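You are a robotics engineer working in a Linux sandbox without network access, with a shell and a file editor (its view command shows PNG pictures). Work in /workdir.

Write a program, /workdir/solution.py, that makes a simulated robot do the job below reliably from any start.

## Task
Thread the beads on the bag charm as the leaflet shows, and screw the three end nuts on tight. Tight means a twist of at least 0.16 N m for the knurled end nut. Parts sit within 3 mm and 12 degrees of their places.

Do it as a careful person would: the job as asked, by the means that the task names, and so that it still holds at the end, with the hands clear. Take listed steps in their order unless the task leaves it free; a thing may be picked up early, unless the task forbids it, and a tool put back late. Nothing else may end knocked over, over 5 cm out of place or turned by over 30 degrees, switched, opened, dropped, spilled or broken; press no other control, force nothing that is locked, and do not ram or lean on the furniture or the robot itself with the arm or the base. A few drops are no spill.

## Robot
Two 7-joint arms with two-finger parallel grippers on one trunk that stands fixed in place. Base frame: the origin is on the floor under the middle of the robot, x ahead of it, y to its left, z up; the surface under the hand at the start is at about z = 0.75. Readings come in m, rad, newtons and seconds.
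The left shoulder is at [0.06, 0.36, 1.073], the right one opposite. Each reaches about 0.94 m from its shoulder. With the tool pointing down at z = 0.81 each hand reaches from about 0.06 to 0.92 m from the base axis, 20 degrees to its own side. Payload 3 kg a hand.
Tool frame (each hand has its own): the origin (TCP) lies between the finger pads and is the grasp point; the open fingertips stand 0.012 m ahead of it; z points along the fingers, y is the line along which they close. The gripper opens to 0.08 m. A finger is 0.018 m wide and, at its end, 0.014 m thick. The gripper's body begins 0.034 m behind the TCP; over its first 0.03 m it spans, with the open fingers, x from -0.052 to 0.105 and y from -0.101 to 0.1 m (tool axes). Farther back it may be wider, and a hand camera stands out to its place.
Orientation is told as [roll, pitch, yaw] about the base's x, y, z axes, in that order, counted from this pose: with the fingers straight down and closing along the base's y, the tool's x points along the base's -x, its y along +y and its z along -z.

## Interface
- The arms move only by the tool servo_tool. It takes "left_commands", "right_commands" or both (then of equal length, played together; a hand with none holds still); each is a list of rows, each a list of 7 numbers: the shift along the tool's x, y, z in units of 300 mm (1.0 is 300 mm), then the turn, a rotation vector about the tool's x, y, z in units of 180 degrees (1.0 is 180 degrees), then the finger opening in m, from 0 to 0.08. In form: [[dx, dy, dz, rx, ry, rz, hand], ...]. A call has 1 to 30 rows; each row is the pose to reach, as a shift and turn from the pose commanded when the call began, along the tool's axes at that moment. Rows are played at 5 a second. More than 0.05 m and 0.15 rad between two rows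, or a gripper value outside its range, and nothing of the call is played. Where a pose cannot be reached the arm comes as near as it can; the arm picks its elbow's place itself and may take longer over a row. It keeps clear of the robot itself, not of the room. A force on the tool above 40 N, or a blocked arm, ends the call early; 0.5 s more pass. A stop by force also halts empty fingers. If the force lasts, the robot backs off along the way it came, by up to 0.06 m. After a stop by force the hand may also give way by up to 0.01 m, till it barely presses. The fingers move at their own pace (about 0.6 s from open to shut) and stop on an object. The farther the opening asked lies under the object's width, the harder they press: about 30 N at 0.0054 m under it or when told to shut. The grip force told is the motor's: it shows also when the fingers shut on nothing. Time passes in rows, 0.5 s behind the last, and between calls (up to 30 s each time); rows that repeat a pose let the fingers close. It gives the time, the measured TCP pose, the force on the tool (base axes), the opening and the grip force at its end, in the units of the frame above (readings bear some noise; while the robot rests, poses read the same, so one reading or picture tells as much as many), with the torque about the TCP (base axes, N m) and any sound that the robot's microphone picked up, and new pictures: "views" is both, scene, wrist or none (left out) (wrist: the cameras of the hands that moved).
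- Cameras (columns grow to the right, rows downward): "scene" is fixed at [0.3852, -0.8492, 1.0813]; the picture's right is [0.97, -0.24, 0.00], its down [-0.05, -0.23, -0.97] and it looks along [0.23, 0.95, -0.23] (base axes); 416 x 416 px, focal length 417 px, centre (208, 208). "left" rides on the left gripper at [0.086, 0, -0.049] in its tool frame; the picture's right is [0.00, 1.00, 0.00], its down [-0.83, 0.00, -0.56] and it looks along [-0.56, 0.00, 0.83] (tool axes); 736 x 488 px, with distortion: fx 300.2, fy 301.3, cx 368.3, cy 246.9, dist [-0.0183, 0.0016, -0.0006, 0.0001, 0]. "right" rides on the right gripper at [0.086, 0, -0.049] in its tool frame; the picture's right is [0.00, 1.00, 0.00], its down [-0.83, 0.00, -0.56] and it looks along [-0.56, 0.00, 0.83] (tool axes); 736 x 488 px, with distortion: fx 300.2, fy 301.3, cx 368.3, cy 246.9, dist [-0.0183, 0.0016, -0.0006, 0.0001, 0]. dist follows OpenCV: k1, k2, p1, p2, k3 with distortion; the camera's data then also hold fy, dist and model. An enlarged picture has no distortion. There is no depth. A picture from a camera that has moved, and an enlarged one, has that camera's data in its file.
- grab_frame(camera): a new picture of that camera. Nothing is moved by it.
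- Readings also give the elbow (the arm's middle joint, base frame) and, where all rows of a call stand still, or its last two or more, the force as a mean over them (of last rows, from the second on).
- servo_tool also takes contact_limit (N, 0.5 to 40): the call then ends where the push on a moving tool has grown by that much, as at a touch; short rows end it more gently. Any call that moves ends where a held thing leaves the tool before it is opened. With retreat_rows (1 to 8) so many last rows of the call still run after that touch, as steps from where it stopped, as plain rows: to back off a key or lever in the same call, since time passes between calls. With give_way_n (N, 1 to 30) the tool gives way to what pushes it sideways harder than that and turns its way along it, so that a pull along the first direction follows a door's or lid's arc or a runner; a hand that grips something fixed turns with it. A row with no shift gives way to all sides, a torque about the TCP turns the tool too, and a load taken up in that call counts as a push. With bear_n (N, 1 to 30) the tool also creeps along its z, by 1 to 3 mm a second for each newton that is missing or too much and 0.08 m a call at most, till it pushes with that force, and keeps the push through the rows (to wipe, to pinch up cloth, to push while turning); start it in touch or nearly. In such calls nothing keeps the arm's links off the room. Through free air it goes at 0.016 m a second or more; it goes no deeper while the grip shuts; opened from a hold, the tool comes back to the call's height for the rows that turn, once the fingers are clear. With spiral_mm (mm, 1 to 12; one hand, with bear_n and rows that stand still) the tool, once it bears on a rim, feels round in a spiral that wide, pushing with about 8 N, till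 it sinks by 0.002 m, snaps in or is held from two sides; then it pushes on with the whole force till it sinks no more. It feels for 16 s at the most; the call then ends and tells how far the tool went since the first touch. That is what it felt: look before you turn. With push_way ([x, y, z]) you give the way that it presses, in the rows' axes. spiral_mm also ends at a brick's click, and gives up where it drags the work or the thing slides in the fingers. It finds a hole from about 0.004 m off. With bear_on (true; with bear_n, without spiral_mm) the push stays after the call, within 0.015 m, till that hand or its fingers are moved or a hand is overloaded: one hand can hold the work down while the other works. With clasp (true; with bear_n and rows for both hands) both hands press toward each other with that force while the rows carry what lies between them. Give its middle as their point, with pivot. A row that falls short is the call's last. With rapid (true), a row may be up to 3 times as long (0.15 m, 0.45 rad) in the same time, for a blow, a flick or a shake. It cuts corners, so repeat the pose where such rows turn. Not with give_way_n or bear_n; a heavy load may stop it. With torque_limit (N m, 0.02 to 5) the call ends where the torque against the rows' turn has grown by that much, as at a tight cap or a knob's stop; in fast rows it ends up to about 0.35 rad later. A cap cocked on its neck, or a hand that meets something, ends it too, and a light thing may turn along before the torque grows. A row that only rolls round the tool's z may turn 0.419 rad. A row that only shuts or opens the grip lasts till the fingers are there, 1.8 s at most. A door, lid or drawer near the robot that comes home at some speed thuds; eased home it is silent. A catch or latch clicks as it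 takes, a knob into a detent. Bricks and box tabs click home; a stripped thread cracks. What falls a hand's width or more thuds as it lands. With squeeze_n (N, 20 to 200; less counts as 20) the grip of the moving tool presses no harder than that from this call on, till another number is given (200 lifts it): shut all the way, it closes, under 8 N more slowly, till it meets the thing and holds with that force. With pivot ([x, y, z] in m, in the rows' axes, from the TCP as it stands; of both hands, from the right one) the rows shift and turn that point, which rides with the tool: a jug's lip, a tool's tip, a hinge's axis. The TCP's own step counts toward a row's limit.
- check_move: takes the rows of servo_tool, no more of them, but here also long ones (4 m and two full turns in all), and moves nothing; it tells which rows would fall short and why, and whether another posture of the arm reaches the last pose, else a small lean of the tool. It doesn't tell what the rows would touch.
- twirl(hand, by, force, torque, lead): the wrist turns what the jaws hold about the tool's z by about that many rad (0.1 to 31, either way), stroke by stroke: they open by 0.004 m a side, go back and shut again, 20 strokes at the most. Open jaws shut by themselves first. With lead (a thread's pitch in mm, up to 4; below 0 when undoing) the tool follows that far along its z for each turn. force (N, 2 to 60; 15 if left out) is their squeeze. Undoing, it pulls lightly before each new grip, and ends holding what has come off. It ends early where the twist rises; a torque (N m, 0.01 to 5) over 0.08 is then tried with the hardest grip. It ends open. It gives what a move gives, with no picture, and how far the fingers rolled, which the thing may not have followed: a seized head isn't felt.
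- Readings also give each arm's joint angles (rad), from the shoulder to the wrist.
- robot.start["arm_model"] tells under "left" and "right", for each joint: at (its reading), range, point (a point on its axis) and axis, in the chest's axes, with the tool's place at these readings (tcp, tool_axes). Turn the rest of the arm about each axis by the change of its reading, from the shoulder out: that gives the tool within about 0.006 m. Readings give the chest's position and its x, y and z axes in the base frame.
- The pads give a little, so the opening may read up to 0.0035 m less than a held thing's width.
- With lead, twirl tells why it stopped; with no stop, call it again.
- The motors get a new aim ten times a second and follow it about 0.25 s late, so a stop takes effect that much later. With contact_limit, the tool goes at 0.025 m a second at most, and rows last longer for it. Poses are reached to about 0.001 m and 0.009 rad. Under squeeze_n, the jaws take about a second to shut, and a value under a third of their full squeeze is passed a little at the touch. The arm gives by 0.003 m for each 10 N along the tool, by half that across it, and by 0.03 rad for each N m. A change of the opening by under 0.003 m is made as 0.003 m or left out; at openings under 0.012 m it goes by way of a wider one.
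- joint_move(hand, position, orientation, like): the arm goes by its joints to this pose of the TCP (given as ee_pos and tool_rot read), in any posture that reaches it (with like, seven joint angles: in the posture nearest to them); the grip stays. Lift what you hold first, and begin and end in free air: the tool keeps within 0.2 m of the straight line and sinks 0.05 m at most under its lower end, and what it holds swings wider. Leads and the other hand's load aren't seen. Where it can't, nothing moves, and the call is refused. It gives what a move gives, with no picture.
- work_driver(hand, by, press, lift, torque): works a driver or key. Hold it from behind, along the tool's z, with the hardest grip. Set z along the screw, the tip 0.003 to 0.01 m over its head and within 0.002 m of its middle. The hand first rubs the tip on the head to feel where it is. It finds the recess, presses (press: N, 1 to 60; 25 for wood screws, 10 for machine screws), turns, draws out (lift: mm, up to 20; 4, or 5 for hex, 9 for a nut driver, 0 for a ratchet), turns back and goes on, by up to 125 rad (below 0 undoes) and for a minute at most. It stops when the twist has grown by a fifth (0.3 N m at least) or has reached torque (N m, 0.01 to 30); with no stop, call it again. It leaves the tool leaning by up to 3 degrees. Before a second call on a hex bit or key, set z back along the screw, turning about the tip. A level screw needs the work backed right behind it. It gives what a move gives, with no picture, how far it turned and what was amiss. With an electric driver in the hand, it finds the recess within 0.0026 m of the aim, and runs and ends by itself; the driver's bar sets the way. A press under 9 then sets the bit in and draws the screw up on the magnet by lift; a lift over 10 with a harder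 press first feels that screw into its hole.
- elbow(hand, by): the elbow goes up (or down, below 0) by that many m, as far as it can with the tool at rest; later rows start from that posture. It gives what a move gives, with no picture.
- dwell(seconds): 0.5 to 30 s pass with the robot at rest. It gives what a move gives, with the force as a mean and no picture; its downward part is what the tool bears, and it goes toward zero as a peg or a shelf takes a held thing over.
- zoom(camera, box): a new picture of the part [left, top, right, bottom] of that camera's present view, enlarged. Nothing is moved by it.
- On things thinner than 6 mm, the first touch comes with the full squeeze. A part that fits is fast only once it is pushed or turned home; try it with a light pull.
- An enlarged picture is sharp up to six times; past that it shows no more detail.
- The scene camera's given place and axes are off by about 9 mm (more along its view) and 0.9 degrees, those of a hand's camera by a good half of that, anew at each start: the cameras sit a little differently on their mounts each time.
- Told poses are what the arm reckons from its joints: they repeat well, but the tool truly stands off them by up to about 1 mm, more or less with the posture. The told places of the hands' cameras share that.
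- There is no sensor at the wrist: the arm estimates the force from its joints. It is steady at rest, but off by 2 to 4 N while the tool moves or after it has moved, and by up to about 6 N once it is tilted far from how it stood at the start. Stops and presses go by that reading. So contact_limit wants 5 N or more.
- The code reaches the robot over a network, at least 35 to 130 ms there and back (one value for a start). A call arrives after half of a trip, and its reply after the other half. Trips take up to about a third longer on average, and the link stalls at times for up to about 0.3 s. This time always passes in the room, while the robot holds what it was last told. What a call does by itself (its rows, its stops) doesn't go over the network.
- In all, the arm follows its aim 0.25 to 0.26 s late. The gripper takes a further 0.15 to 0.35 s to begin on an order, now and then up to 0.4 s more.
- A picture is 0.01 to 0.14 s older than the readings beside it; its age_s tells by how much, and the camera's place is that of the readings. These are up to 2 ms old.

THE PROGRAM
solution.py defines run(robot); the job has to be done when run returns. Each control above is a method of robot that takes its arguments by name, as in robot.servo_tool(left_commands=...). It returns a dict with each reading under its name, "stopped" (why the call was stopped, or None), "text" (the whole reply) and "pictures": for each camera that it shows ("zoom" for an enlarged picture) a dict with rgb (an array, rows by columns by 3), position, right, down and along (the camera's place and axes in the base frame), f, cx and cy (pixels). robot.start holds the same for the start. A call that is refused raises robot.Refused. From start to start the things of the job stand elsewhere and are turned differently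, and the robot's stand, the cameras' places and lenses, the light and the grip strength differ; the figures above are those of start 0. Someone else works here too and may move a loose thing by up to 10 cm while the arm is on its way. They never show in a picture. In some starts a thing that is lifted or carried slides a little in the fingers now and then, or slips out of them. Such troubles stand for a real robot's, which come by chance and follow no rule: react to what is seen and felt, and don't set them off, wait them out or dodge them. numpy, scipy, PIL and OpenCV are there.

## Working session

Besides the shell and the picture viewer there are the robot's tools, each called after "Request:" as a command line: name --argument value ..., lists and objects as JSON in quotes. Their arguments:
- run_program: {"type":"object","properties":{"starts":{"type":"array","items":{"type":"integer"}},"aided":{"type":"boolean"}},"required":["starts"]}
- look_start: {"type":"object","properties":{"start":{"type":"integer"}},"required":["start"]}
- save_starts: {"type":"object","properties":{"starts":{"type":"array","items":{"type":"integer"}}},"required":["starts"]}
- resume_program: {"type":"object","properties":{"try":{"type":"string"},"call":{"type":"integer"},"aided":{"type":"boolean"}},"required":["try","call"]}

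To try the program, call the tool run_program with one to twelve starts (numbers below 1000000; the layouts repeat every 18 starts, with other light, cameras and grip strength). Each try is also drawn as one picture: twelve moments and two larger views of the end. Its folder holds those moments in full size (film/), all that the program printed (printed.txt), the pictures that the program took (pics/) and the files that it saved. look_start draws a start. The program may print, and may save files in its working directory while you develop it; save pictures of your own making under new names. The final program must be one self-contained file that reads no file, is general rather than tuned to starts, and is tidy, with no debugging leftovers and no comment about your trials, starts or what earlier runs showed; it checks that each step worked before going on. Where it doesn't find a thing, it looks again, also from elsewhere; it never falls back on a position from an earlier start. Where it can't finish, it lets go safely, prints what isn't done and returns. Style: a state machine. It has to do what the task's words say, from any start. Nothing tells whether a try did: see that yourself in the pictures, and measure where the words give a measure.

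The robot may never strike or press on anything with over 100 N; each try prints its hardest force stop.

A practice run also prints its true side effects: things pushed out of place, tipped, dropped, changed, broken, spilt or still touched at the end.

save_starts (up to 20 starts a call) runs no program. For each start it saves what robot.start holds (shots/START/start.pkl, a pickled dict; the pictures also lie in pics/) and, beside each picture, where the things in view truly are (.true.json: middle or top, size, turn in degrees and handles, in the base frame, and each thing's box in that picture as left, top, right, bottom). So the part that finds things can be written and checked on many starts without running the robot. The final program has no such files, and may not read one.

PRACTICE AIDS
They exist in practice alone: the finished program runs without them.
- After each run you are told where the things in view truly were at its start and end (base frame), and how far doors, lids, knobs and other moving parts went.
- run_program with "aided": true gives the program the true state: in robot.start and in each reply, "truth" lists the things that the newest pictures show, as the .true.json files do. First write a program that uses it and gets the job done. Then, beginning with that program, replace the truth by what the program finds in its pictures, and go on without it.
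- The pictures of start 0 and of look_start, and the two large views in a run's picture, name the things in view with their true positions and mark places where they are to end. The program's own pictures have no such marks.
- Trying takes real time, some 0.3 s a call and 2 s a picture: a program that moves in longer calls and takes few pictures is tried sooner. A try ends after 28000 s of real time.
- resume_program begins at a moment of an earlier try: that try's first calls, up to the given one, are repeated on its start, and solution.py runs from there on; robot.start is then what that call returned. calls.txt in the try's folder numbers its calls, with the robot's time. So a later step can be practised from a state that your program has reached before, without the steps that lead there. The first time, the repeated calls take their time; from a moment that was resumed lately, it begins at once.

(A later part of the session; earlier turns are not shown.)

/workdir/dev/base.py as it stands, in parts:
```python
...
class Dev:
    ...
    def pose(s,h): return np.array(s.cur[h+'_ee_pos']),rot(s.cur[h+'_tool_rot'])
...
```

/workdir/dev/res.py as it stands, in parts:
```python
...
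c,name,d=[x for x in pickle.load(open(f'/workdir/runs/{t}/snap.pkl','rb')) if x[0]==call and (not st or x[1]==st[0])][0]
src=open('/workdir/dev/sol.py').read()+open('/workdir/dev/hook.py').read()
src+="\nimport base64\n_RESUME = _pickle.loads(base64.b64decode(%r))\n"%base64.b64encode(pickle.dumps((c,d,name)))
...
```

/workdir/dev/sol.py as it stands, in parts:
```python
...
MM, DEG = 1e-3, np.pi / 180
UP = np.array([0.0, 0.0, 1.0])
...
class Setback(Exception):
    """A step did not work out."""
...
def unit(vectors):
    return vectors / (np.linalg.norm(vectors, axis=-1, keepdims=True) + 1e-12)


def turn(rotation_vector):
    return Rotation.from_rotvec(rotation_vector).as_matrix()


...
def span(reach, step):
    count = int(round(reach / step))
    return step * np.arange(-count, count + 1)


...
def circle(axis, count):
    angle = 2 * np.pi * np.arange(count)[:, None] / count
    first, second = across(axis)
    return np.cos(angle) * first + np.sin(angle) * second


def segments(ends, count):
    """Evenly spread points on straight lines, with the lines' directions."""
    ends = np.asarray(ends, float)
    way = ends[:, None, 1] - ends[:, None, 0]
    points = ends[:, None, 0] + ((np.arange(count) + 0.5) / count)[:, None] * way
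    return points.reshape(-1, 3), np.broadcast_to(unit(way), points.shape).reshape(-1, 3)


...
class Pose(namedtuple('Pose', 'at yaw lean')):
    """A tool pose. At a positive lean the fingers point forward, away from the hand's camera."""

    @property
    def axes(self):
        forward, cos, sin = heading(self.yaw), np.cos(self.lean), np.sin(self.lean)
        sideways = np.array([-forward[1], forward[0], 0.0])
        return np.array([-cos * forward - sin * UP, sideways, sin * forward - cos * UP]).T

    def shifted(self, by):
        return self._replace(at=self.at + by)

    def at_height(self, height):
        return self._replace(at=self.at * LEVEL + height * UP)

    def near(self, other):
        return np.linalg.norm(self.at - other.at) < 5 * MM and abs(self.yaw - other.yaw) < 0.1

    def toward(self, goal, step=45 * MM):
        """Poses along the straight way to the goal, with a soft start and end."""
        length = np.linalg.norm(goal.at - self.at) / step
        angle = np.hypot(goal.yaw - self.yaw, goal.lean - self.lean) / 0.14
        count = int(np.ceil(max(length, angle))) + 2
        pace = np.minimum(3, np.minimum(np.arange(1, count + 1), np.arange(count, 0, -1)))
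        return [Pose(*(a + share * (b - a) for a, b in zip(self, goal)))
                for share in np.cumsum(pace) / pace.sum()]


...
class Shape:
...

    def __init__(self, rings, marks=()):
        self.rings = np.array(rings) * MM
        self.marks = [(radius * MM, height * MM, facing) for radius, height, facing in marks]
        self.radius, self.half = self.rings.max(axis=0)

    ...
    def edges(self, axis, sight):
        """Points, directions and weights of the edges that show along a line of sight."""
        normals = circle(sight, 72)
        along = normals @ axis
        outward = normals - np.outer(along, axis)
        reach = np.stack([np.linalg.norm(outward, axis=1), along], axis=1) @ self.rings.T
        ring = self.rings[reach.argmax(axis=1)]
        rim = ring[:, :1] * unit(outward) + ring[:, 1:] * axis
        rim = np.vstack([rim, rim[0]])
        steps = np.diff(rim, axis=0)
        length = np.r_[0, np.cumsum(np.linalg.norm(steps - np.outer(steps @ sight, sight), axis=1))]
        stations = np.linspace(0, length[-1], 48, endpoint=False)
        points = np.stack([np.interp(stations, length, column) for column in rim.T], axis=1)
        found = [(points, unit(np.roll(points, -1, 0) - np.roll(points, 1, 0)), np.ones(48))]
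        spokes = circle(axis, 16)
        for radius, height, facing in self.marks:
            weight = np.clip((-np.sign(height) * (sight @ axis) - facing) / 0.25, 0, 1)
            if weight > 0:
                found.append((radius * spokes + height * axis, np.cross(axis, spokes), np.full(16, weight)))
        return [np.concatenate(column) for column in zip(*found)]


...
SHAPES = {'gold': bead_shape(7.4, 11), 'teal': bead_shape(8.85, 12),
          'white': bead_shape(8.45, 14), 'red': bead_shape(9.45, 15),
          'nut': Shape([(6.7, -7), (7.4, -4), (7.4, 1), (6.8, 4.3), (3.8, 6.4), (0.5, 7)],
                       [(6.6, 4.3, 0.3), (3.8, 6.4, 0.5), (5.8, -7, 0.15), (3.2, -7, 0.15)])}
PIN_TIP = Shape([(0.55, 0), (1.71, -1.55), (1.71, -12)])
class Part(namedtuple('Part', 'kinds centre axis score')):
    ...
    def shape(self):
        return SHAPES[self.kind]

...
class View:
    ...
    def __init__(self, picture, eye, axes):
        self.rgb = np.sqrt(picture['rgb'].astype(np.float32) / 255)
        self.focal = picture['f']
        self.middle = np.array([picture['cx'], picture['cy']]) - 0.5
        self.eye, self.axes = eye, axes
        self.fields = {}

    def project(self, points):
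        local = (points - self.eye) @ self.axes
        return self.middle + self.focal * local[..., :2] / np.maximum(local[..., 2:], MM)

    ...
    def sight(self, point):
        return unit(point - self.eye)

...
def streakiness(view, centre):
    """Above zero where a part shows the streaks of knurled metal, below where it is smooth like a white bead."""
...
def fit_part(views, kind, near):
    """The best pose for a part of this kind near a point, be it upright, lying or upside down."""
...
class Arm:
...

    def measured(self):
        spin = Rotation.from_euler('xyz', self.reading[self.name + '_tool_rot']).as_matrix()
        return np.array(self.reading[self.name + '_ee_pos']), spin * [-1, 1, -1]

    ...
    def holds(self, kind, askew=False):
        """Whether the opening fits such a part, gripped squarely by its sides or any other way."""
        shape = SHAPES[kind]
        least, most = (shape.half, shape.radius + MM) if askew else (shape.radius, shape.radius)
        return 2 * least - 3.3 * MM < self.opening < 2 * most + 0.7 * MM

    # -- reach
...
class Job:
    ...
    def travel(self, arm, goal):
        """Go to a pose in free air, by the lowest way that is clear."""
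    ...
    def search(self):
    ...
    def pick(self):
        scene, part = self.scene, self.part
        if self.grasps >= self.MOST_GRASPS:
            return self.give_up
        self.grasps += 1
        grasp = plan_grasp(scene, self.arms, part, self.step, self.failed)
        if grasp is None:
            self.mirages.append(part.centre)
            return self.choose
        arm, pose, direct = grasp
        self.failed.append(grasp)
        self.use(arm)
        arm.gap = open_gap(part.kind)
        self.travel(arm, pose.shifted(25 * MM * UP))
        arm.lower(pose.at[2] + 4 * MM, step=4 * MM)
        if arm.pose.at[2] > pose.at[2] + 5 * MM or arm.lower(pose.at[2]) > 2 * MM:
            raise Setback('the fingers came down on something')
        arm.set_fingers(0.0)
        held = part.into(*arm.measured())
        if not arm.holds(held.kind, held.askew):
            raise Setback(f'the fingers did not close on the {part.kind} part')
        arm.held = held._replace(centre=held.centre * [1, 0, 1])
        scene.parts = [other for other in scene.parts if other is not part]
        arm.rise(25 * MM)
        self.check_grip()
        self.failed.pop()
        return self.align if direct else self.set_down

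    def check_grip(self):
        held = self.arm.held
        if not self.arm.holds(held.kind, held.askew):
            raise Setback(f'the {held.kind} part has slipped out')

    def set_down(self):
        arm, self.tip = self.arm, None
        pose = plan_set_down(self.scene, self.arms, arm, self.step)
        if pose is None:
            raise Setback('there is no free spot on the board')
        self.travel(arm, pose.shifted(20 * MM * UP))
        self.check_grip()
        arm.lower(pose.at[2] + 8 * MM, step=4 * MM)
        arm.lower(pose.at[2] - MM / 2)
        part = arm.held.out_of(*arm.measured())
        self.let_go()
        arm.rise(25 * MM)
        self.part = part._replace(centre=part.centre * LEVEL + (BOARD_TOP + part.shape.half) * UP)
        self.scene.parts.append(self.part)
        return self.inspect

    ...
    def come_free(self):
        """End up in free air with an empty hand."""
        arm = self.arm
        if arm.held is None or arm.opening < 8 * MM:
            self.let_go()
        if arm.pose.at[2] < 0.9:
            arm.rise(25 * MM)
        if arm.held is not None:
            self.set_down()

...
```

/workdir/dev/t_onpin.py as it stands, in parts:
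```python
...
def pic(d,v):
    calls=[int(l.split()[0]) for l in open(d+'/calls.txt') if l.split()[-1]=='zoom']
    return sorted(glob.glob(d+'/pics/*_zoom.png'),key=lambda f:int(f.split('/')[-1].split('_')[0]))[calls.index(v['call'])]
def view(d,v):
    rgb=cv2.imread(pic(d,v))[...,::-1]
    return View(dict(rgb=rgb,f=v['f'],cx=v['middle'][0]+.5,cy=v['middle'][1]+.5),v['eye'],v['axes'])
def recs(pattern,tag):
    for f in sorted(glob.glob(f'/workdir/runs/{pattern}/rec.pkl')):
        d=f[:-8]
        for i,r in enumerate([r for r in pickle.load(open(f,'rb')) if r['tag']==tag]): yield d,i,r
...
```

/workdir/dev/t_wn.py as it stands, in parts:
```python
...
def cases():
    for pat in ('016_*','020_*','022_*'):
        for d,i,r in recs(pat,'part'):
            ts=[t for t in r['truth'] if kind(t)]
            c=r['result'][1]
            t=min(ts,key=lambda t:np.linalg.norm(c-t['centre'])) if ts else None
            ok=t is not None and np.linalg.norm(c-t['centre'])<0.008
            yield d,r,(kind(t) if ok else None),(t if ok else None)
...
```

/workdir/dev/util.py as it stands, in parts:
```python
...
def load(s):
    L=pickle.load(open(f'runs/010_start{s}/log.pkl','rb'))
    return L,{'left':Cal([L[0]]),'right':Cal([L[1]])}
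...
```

```bash
cd /workdir; grep -v "reply\|CHOOSE\|INSPECT\|SCREW\|TIGHTEN\|PICK\|SET_DOWN\|elbow" runs/024_start44/log.txt | cut -c1-190 | head -90
```

```text
 566.8 #383    part nut [678.1, -125.4, 768.4] axis [0.0, 0.0, -1.0] score 0.94 moved [2.4, -1.2, -0.6] bottom 761.4 TRUE nut tilt 180 err [0.1, 0.6, -0.6]
 566.8 #383    grasp right [679.0, -124.9, 779.0] yaw 30 lean 25 staged in tool [5.4, -0.0, 9.1] room 18.8 stretch 0.516
 573.6 #385    lower left -0.3 miss [-0.1, -0.2, 0.3] F [1.5, -0.2, -0.5] gap 0.0215
 575.1 #386    lower left 0.5 miss [-0.6, -0.1, -0.3] F [-0.1, -0.4, -1.1] gap 0.0215
 577.8 #388    set down [610.0, -169.5, 776.6] yaw 30 lean -45
 582.6 #390    lower left 0.8 miss [0.6, -0.4, -0.4] F [1.5, 2.7, -0.9] gap 0.0141
 584.8 #391    lower left 1.0 miss [0.6, -0.1, -0.7] F [-1.1, 0.5, 4.9] gap 0.0141
 591.9 #397    part nut [605.8, -174.7, 770.9] axis [0.0, 0.0, 1.0] score 0.81 moved [5.1, 0.3, 1.9] bottom 763.9 TRUE nut tilt 89 err [-0.2, 0.3, 1.9]
 591.9 #397    grasp right [605.8, -174.7, 778.9] yaw 30 lean 0 direct in tool [0.0, 0.0, 8.0] room 44.2 stretch 0.496
 598.3 #399    lower left 0.2 miss [0.5, -0.1, -0.2] F [0.6, -0.5, 0.6] gap 0.0222
 599.9 #400    lower left -0.3 miss [0.2, -0.2, 0.3] F [0.5, 0.3, 0.2] gap 0.0222
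 602.8 #402 ALIGN  right 
 609.7 #407    tip 2 [709.5, -34.3, 854.0] 0.87 TRUE err tool [-0.2, 0.5, -0.0]
 609.7 #408    in hand nut [-0.9, 0.5, 6.9] axis [-0.25, 0.0, -0.97] score 0.39 expected [-0.3, 0.0, 7.7] [0.0, 0.0, -1.0] gap 0.0133 TRUE nut tilt 89 err [-0.2, 0.5, 2.2]
 609.7 #408 SEAT   
 613.6 #410    lower left 7.9 miss [0.7, -0.6, -0.0] F [-0.5, -1.4, 0.6] gap 0.0133
 618.2 #413    lower left 7.7 miss [0.3, -0.6, -0.0] F [-0.3, 0.1, 0.1] gap 0.0133
 622.8 #416    lower left 7.7 miss [0.8, -0.2, -0.0] F [1.4, 0.7, -0.6] gap 0.0133
 627.5 #419    lower left 8.0 miss [0.3, -0.6, 0.0] F [1.0, 0.4, 0.2] gap 0.0133
 632.3 #422    lower left 7.7 miss [0.9, -0.4, 0.0] F [-0.8, 0.4, -0.2] gap 0.0133
 633.7 #423    SETBACK the nut part does not go onto the pin
 633.7 #423 RECOVER   
 635.3 #424    set down [750.2, -124.3, 776.7] yaw 120 lean -0
 639.7 #426    lower left 0.6 miss [-0.1, -0.1, -0.6] F [1.0, -0.4, 0.7] gap 0.0133
 641.8 #427    lower left 2.5 miss [0.0, -0.5, 0.0] F [-0.6, -0.3, 3.6] gap 0.0133
 645.0 #429 SEARCH   
 655.0 #441    found 4 n/w(-113,-38)0.75 n/w(-91,116)0.75 n/w(47,-122)0.74 n/w(-108,247)0.45
 664.4 #446    part nut [750.0, -123.5, 770.1] axis [0.84, 0.54, 0.0] score 0.98 moved [2.0, -2.5, 1.1] bottom 762.7 TRUE nut tilt 89 err [-0.0, 0.5, 1.1]
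 664.4 #446    grasp right [749.1, -124.1, 780.4] yaw 33 lean 30 staged in tool [4.3, -0.0, 9.5] room 1.0 stretch 0.573
 670.8 #448    lower left -0.0 miss [-0.5, 0.1, 0.3] F [-1.3, -1.2, 1.4] gap 0.0222
 672.3 #449    lower left -0.2 miss [-0.2, 0.3, 0.4] F [-0.7, -2.0, 2.3] gap 0.0222
 675.0 #451    set down [599.6, -150.2, 779.5] yaw 30 lean 30
 680.5 #453    lower left -0.0 miss [-0.0, 0.3, 0.0] F [0.2, -0.3, -0.8] gap 0.0137
 682.6 #454    lower left 1.2 miss [-0.2, 0.3, 0.1] F [0.5, -1.1, 2.5] gap 0.0137
 696.9 #462    part nut [602.4, -149.2, 769.0] axis [0.5, -0.87, 0.0] score 0.83 moved [2.1, 0.3, -0.0] bottom 761.6 TRUE nut tilt 89 err [2.4, 0.8, -0.0]
 696.9 #462    grasp right [601.9, -148.3, 779.2] yaw 120 lean 25 staged in tool [5.2, 0.0, 8.8] room 18.8 stretch 0.522
 715.7 #469    lower left -0.1 miss [0.4, -0.1, -0.1] F [-0.2, 0.2, 0.8] gap 0.0218
 717.3 #470    lower left 0.4 miss [0.2, -0.0, -0.6] F [-0.8, 0.6, 1.8] gap 0.0218
 720.0 #472    set down [594.9, -140.9, 776.6] yaw 120 lean -45
 724.8 #474    lower left -0.6 miss [-0.2, -0.3, 0.7] F [1.0, 0.3, 0.5] gap 0.0133
 726.9 #475    lower left 1.0 miss [0.5, 0.3, -0.8] F [2.8, -0.9, 3.0] gap 0.0133
 733.4 #481    part nut [597.6, -147.0, 770.4] axis [0.0, 0.0, 1.0] score 1.02 moved [-2.3, 2.9, 1.4] bottom 763.4 TRUE nut tilt 0 err [-0.4, 0.0, 1.4]
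 733.4 #481    grasp right [597.6, -147.0, 778.4] yaw 120 lean 0 direct in tool [0.0, 0.0, 8.0] room 23.8 stretch 0.498
 739.8 #483    lower left 0.1 miss [0.4, 0.1, -0.1] F [-0.6, -0.8, -0.7] gap 0.0215
 741.4 #484    lower left -0.1 miss [-0.2, -0.0, 0.1] F [1.1, -1.4, 0.0] gap 0.0215
 744.1 #486 ALIGN  right 
 749.6 #491    tip 2 [709.7, -34.1, 853.8] 0.87 TRUE err tool [-0.2, 0.3, 0.2]
 749.6 #492    in hand nut [0.3, 0.5, 8.1] axis [-0.0, -0.0, -1.0] score 0.52 expected [0.2, 0.0, 7.9] [0.0, 0.0, -1.0] gap 0.0133 TRUE nut tilt 0 err [-0.1, 0.7, 1.2]
 749.6 #492 SEAT   
 753.7 #494    lower left 4.8 miss [0.8, -0.5, -0.0] F [1.2, -1.9, 0.0] gap 0.0133
 769.4 #498    grip 22.8 gap 0.0133
 870.6 #521    torque 0.2 True
 870.6 #521 CONFIRM (-1, 'nut')  
 872.2 #523    on pin nut [709.7, -34.1, 853.3] axis [0.0, 0.0, 1.0] score 0.71 dz -2.5 TRUE nut tilt 0 err [-0.3, 0.9, -0.7]
 878.3 #528    part nut [607.5, 116.5, 769.2] axis [0.0, 0.0, 1.0] score 1.06 moved [0.8, 0.3, 0.2] bottom 762.2 TRUE nut tilt 0 err [-0.5, 0.5, 0.2]
 878.3 #528    grasp right [607.5, 116.5, 777.2] yaw 75 lean 0 direct in tool [0.0, 0.0, 8.0] room 7.4 stretch 0.644
 883.8 #530    lower left -0.2 miss [-0.4, 0.1, 0.2] F [0.9, 0.2, 1.2] gap 0.0215
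 885.3 #531    lower left -0.5 miss [-0.2, 0.2, 0.5] F [2.1, -0.7, 0.5] gap 0.0215
 888.0 #533 ALIGN  right 
 894.1 #538    tip 2 [709.5, 35.1, 854.1] 0.86 TRUE err tool [-0.4, 0.2, -0.1]
 894.1 #539    in hand nut [-0.5, -0.0, 6.8] axis [0.0, 0.0, -1.0] score 0.46 expected [0.1, -0.0, 7.6] [0.0, 0.0, -1.0] gap 0.0144 TRUE nut tilt 1 err [-0.2, -0.0, -0.0]
 894.1 #539 SEAT   
 898.2 #541    lower left 3.3 miss [0.4, -0.5, 0.0] F [-1.3, -0.5, 5.4] gap 0.0144
 914.5 #545    grip 22.8 gap 0.0133
1012.4 #568    torque 0.2 True
1012.4 #568 CONFIRM (1, 'nut')  
1013.9 #570    on pin nut [709.5, 35.1, 854.6] axis [0.0, 0.0, 1.0] score 0.85 dz -1.5 TRUE nut tilt 0 err [-0.5, 0.1, 0.6]
1019.5 #574    part nut [588.3, -39.8, 770.2] axis [0.0, 0.0, 1.0] score 1.01 moved [2.8, -1.9, 1.2] bottom 763.2 TRUE nut tilt 0 err [-0.7, 0.2, 1.2]
1019.5 #574    grasp right [588.3, -39.8, 778.2] yaw 60 lean 0 direct in tool [0.0, 0.0, 8.0] room 12.0 stretch 0.537
1025.3 #576    lower left 0.4 miss [-0.4, 0.2, -0.4] F [0.1, -0.6, 0.7] gap 0.0215
1026.9 #577    lower left 0.3 miss [-0.5, 0.2, -0.3] F [1.2, 0.1, 0.0] gap 0.0215
1029.8 #579 ALIGN  right 
1035.4 #583    tip 2 [709.7, 0.3, 869.0] 0.86 TRUE err tool [-0.4, 0.0, 0.0]
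1035.4 #584    in hand nut [0.4, 0.5, 8.3] axis [0.0, 0.0, -1.0] score 0.57 expected [0.4, -0.0, 8.3] [-0.0, 0.0, -1.0] gap 0.0141 TRUE nut tilt 0 err [0.1, -0.5, 0.8]
1035.4 #584 SEAT   
1039.6 #586    lower left 4.4 miss [0.3, -0.6, 0.0] F [-0.1, -1.7, 5.9] gap 0.0141
1054.8 #590    grip 23.0 gap 0.0133
1156.2 #613    torque 0.2 True
1156.2 #613 CONFIRM (0, 'nut')  
1157.7 #615    on pin nut [709.2, 0.2, 869.5] axis [0.0, 0.0, 1.0] score 0.81 dz -1.5 TRUE nut tilt 0 err [-0.8, 0.2, 0.5]
1157.7 #615 FINISH   
1161.6 #616 END real 2045
1161.6 #616 ELBOW left y max 0.373  z min 1.189  right y min -0.448 z min 1.162
```

```bash
cd /workdir/dev; cat > t_one.py <<'EOF'
from t_wn import *
rows=[]
for a in sys.argv[1:]:
    run,call=a.split(':')
    d,r=[(d,r) for d,i,r in recs(run,'part') if r['views'][-1]['call']==int(call)][0]
    ims=[]
    for v in r['views']:
        im=cv2.imread(pic(d,v)); V=view(d,v); k,c,ax,sc=r['result']
        pts,_,w=SHAPES[k[0]].edges(ax,V.sight(c))
        for p in V.project(c+pts): cv2.circle(im,tuple(int(x) for x in p),2,(0,255,0),-1)
        ims.append(cv2.resize(im,(400,265),interpolation=cv2.INTER_AREA))
    rows.append(np.hstack(ims))
rows+=[rows[0]*0]*(len(rows)%2)
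cv2.imwrite('v1.png',np.vstack([np.hstack(rows[i:i+2]) for i in range(0,len(rows),2)]))
EOF
head -3 ../runs/024_start44/calls.txt; ls ../runs/024_start44/pics | head -3;  python3 t_one.py 024_start44:397 024_start44:446 024_start44:462 024_start44:383
```

```text
1 2.2 s servo_tool
2 3.5 s servo_tool
3 3.6 s zoom
428_zoom.json
428_zoom.png
430_zoom.jsonTraceback (most recent call last):
  File "/workdir/dev/t_one.py", line 8, in <module>
    im=cv2.imread(pic(d,v)); V=view(d,v); k,c,ax,sc=r['result']
                  ~~~^^^^^
  File "/workdir/dev/t_onpin.py", line 6, in pic
    return sorted(glob.glob(d+'/pics/*_zoom.png'),key=lambda f:int(f.split('/')[-1].split('_')[0]))[calls.index(v['call'])]
           ~~~~~~~~~~~~~~~~~~~~~~~~~~~~~~~~~~~~~~~~~~~~~~~~~~~~~~~~~~~~~~~~~~~~~~~~~~~~~~~~~~~~~~~~^^^^^^^^^^^^^^^^^^^^^^^^
IndexError: list index out of range
```

```bash
cd /workdir/dev; python3 - <<'EOF'
s=open('t_onpin.py').read()
s=s.replace("[calls.index(v['call'])]","[calls.index(v['call'])-len(calls)]")
open('t_onpin.py','w').write(s)
EOF
python3 t_one.py 024_start44:397 024_start44:446 024_start44:462 024_start44:383
```

```text
(no output)
```

View /workdir/dev/v1.png

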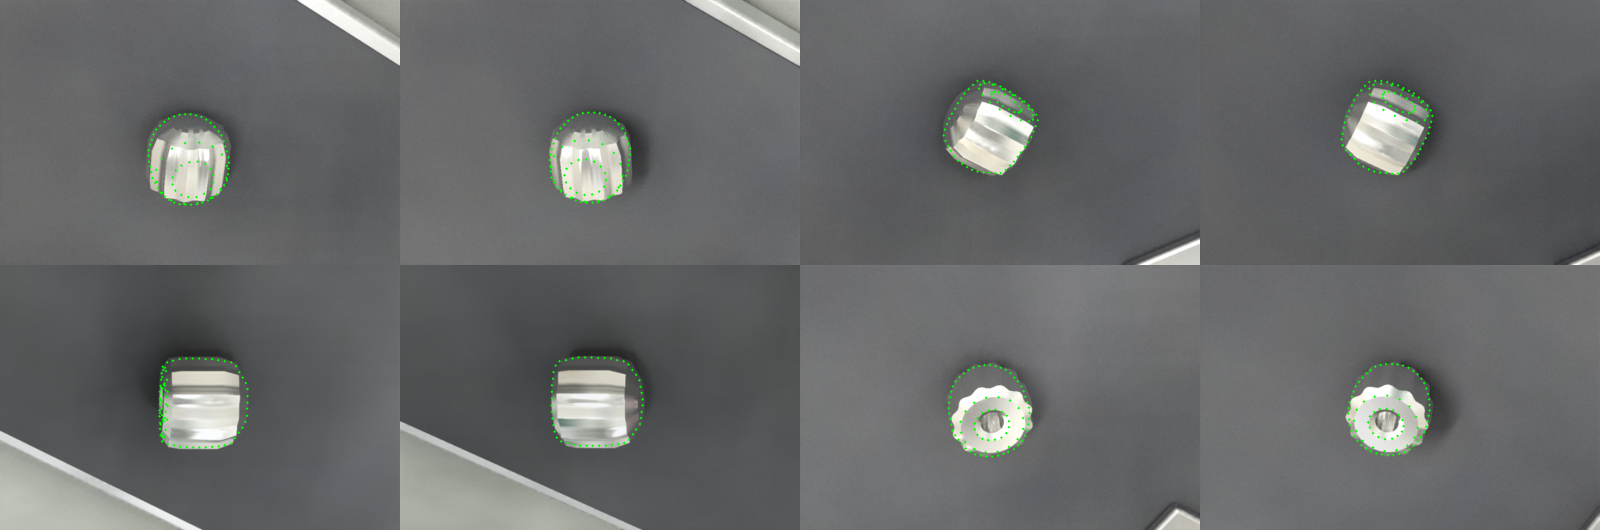

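```bash
cd /workdir; python3 - <<'EOF'
s=open('dev/sol.py').read()
def rep(a,b):
    global s
    assert s.count(a)==1,(s.count(a),a)
    s=s.replace(a,b)
rep('''    def __init__(self, rings, marks=()):
        self.rings = np.array(rings) * MM
''','''    def __init__(self, rings, marks=(), knurled=False):
        self.rings, self.knurled = np.array(rings) * MM, knurled
''')
rep('''        return [np.concatenate(column) for column in zip(*found)]
''','''        if self.knurled and abs(axis[2]) < 0.1:
            # The flutes show where they mirror the lights overhead.
            lit = np.cross(axis, unit(np.cross(UP - sight, axis)))
            flutes = self.radius * lit @ turn(np.outer(span(0.6, 0.3), axis))
            lines = segments([(flute - 5 * MM * axis, flute + 3 * MM * axis) for flute in flutes], 4)
            found.append((*lines, np.full(20, 0.7)))
        return [np.concatenate(column) for column in zip(*found)]
''')
rep("[(6.6, 4.3, 0.3), (3.8, 6.4, 0.5), (5.8, -7, 0.15), (3.2, -7, 0.15)])}","[(6.6, 4.3, 0.3), (3.8, 6.4, 0.5), (5.8, -7, 0.3), (3.2, -7, 0.3)], knurled=True)}")
open('dev/sol.py','w').write(s)
EOF
cd dev; sed -i "s/('016_\*','020_\*','022_\*')/('016_*','020_*','022_*','024_*')/" t_wn.py; cat > t_wn7.py <<'EOF'
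from t_wn import *
from multiprocessing import Pool
def one(a):
    d,r,k,t=a
    V=[view(d,v) for v in r['views']]
    w,n=(fit_part(V,kk,r['guess'][1]) for kk in('white','nut'))
    b=max(w,n,key=lambda p:p.score)
    return (k,t['tilt'],d[-11:],r['views'][-1]['call'],w.score,n.score,np.mean([streakiness(v,b.centre) for v in V]),n.axis,w.axis,(n if k=='nut' else w).centre-t['centre'])
if __name__=='__main__':
    cv2.setNumThreads(1)
    C=[c for c in cases() if c[2] in('white','nut') and not('016' in c[0] and c[3]['tilt']>10 and c[3]['centre'][2]>0.765 and c[3]['tilt']<170)]
    R=Pool(2).map(one,C); pickle.dump(R,open('/tmp/wn7.pkl','wb'))
    x=np.array([r[5]-r[4]+r[6] for r in R]); y=np.array([r[0]=='nut' for r in R])
    print(np.sort(x[~y])[-6:].round(2),np.sort(x[y])[:6].round(2))
    for r in R:
        ax=r[7] if r[0]=='nut' else r[8]
        want=np.cos(np.radians(r[1])); want=want if r[0]=='nut' else abs(want)
        bad=abs(ax[2]-want)>0.5
        if bad or (r[0]=='nut' and 60<r[1]<120): print('BAD' if bad else '',*r[:4],np.round(r[4:7],2),ax.round(2),(r[9]*1000).round(1))
EOF
export OMP_NUM_THREADS=1; time python3 t_wn7.py
```

```text
[-0.1  -0.1  -0.09 -0.09 -0.08 -0.07] [-0.04  0.06  0.09  0.09  0.09  0.1 ]
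 nut 89 020_start30 321 [0.74 0.79 0.69] [ 0.86 -0.51  0.  ] [-0.9 -0.6  0. ]
 nut 89 020_start30 437 [0.77 0.88 0.76] [ 0.88 -0.47  0.  ] [-0.5  0.9  1.1]
 nut 89 020_start30 453 [0.85 0.88 0.58] [ 0.85 -0.53  0.  ] [ 1.  -1.2  0.5]
 nut 89 022_start44 367 [0.68 0.91 0.61] [ 0.98 -0.2   0.  ] [-0.5 -0.2  0.3]
 nut 89 024_start44 397 [0.85 0.89 0.07] [-0.88 -0.47  0.  ] [-0.7 -0.3 -0.2]
 nut 89 024_start44 446 [0.81 0.95 0.45] [ 0.48 -0.88  0.  ] [ 0.1 -0.6  0.5]
 nut 89 024_start44 462 [0.77 0.87 0.68] [ 0.5  -0.87  0.  ] [2.4 0.8 0.2]
real	6m2.100s
user	11m36.770s
sys	0m10.581s
```

```bash
cd /workdir; python3 - <<'EOF'
import pickle,numpy as np,re,glob,collections
R=pickle.load(open('/tmp/wn7.pkl','rb'))
for r in sorted([r for r in R if r[0]=='nut'],key=lambda r:r[5]-r[4]+r[6])[:3]: print(r[:4],np.round(r[4:7],2),r[8].round(1))
for r in sorted([r for r in R if r[0]=='white'],key=lambda r:-(r[5]-r[4]+r[6]))[:12:2]: print(r[:4],np.round(r[4:7],2),r[7].round(1))
g=collections.defaultdict(list)
for f in glob.glob('runs/02*/log.txt'):
    for l in open(f):
        m=re.search(r'in hand (\w+) .* gap ([\d.]+)',l)
        if m: g[m[1]].append(float(m[2]))
        m=re.search(r'grip [\d.]+ gap ([\d.]+)',l)
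        if m: g['stroke'].append(float(m[1]))
for k,v in g.items(): print(k,len(v),np.sort(v)[:3],np.sort(v)[-3:])
EOF
```

```text
('nut', 0, '022_start44', 489) [ 0.54  0.55 -0.05] [0.4 0.9 0. ]
('nut', 0, '016_start10', 480) [ 0.58  0.74 -0.1 ] [-0.  1.  0.]
('nut', 0, '020_start28', 334) [ 0.59  0.78 -0.1 ] [0.5 0.9 0. ]
('white', 0, '022_start36', 513) [ 1.14  1.26 -0.19] [0. 0. 1.]
('white', 0, '022_start36', 617) [ 1.15  1.25 -0.19] [0. 0. 1.]
('white', 0, '022_start36', 409) [ 1.15  1.25 -0.2 ] [0. 0. 1.]
('white', 0, '022_start36', 277) [ 1.21  1.22 -0.12] [0. 0. 1.]
('white', 0, '022_start36', 369) [ 1.2   1.21 -0.15] [0. 0. 1.]
('white', 0, '/016_start4', 180) [ 1.4   1.22 -0.5 ] [ 0.  0. -1.]
gold 67 [0.0133 0.0133 0.0133] [0.0144 0.0144 0.0144]
teal 68 [0.0159 0.0161 0.0161] [0.0174 0.0174 0.0174]
white 56 [0.0153 0.0154 0.0154] [0.0165 0.0165 0.0165]
red 19 [0.0173 0.0173 0.0174] [0.0183 0.0184 0.0185]
nut 46 [0.0132 0.0133 0.0133] [0.0143 0.0143 0.0144]
stroke 15 [0.0133 0.0133 0.0133] [0.0137 0.0137 0.0142]
```

```bash
cd /workdir; python3 - <<'EOF'
s=open('dev/sol.py').read()
def rep(a,b):
    global s
    assert s.count(a)==1,(s.count(a),a)
    s=s.replace(a,b)
rep('''        least, most = (shape.half, shape.radius + MM) if askew else (shape.radius, shape.radius)
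        return 2 * least - 3.3 * MM < self.opening < 2 * most + 0.7 * MM
''','''        least, most = (shape.half - MM / 2, shape.radius + 1.5 * MM) if askew else (shape.radius, shape.radius)
        return 2 * least - 2.4 * MM < self.opening < 2 * most + 0.3 * MM
''')
rep('''    def measured(self):
''','''    @property
    def empty(self):
        return self.held is None or self.opening < 7 * MM

    def measured(self):
''')
rep('''        self.travel(arm, pose.shifted(20 * MM * UP))
        self.check_grip()
''','''        self.travel(arm, pose.shifted(20 * MM * UP))
        if arm.empty:
            raise Setback(f'the {arm.held.kind} part has slipped out')
''')
rep('''            raise Setback(f'the {held.kind} part has slipped out')
''','''            raise Setback(f'the {held.kind} part has slipped')
''')
rep("        if arm.held is None or arm.opening < 8 * MM:\n","        if arm.empty:\n")
rep('''        if not arm.holds(held.kind, held.askew):
            raise''','''        if not arm.holds(held.kind, held.askew):
            self.mirages.append(part.centre)
            raise''')
open('dev/sol.py','w').write(s)
EOF
cp dev/sol.py solution.py; python3 -m pyflakes solution.py 2>&1 | head; awk 'length>120' solution.py
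```

```text
python3.13: No module named pyflakes
```

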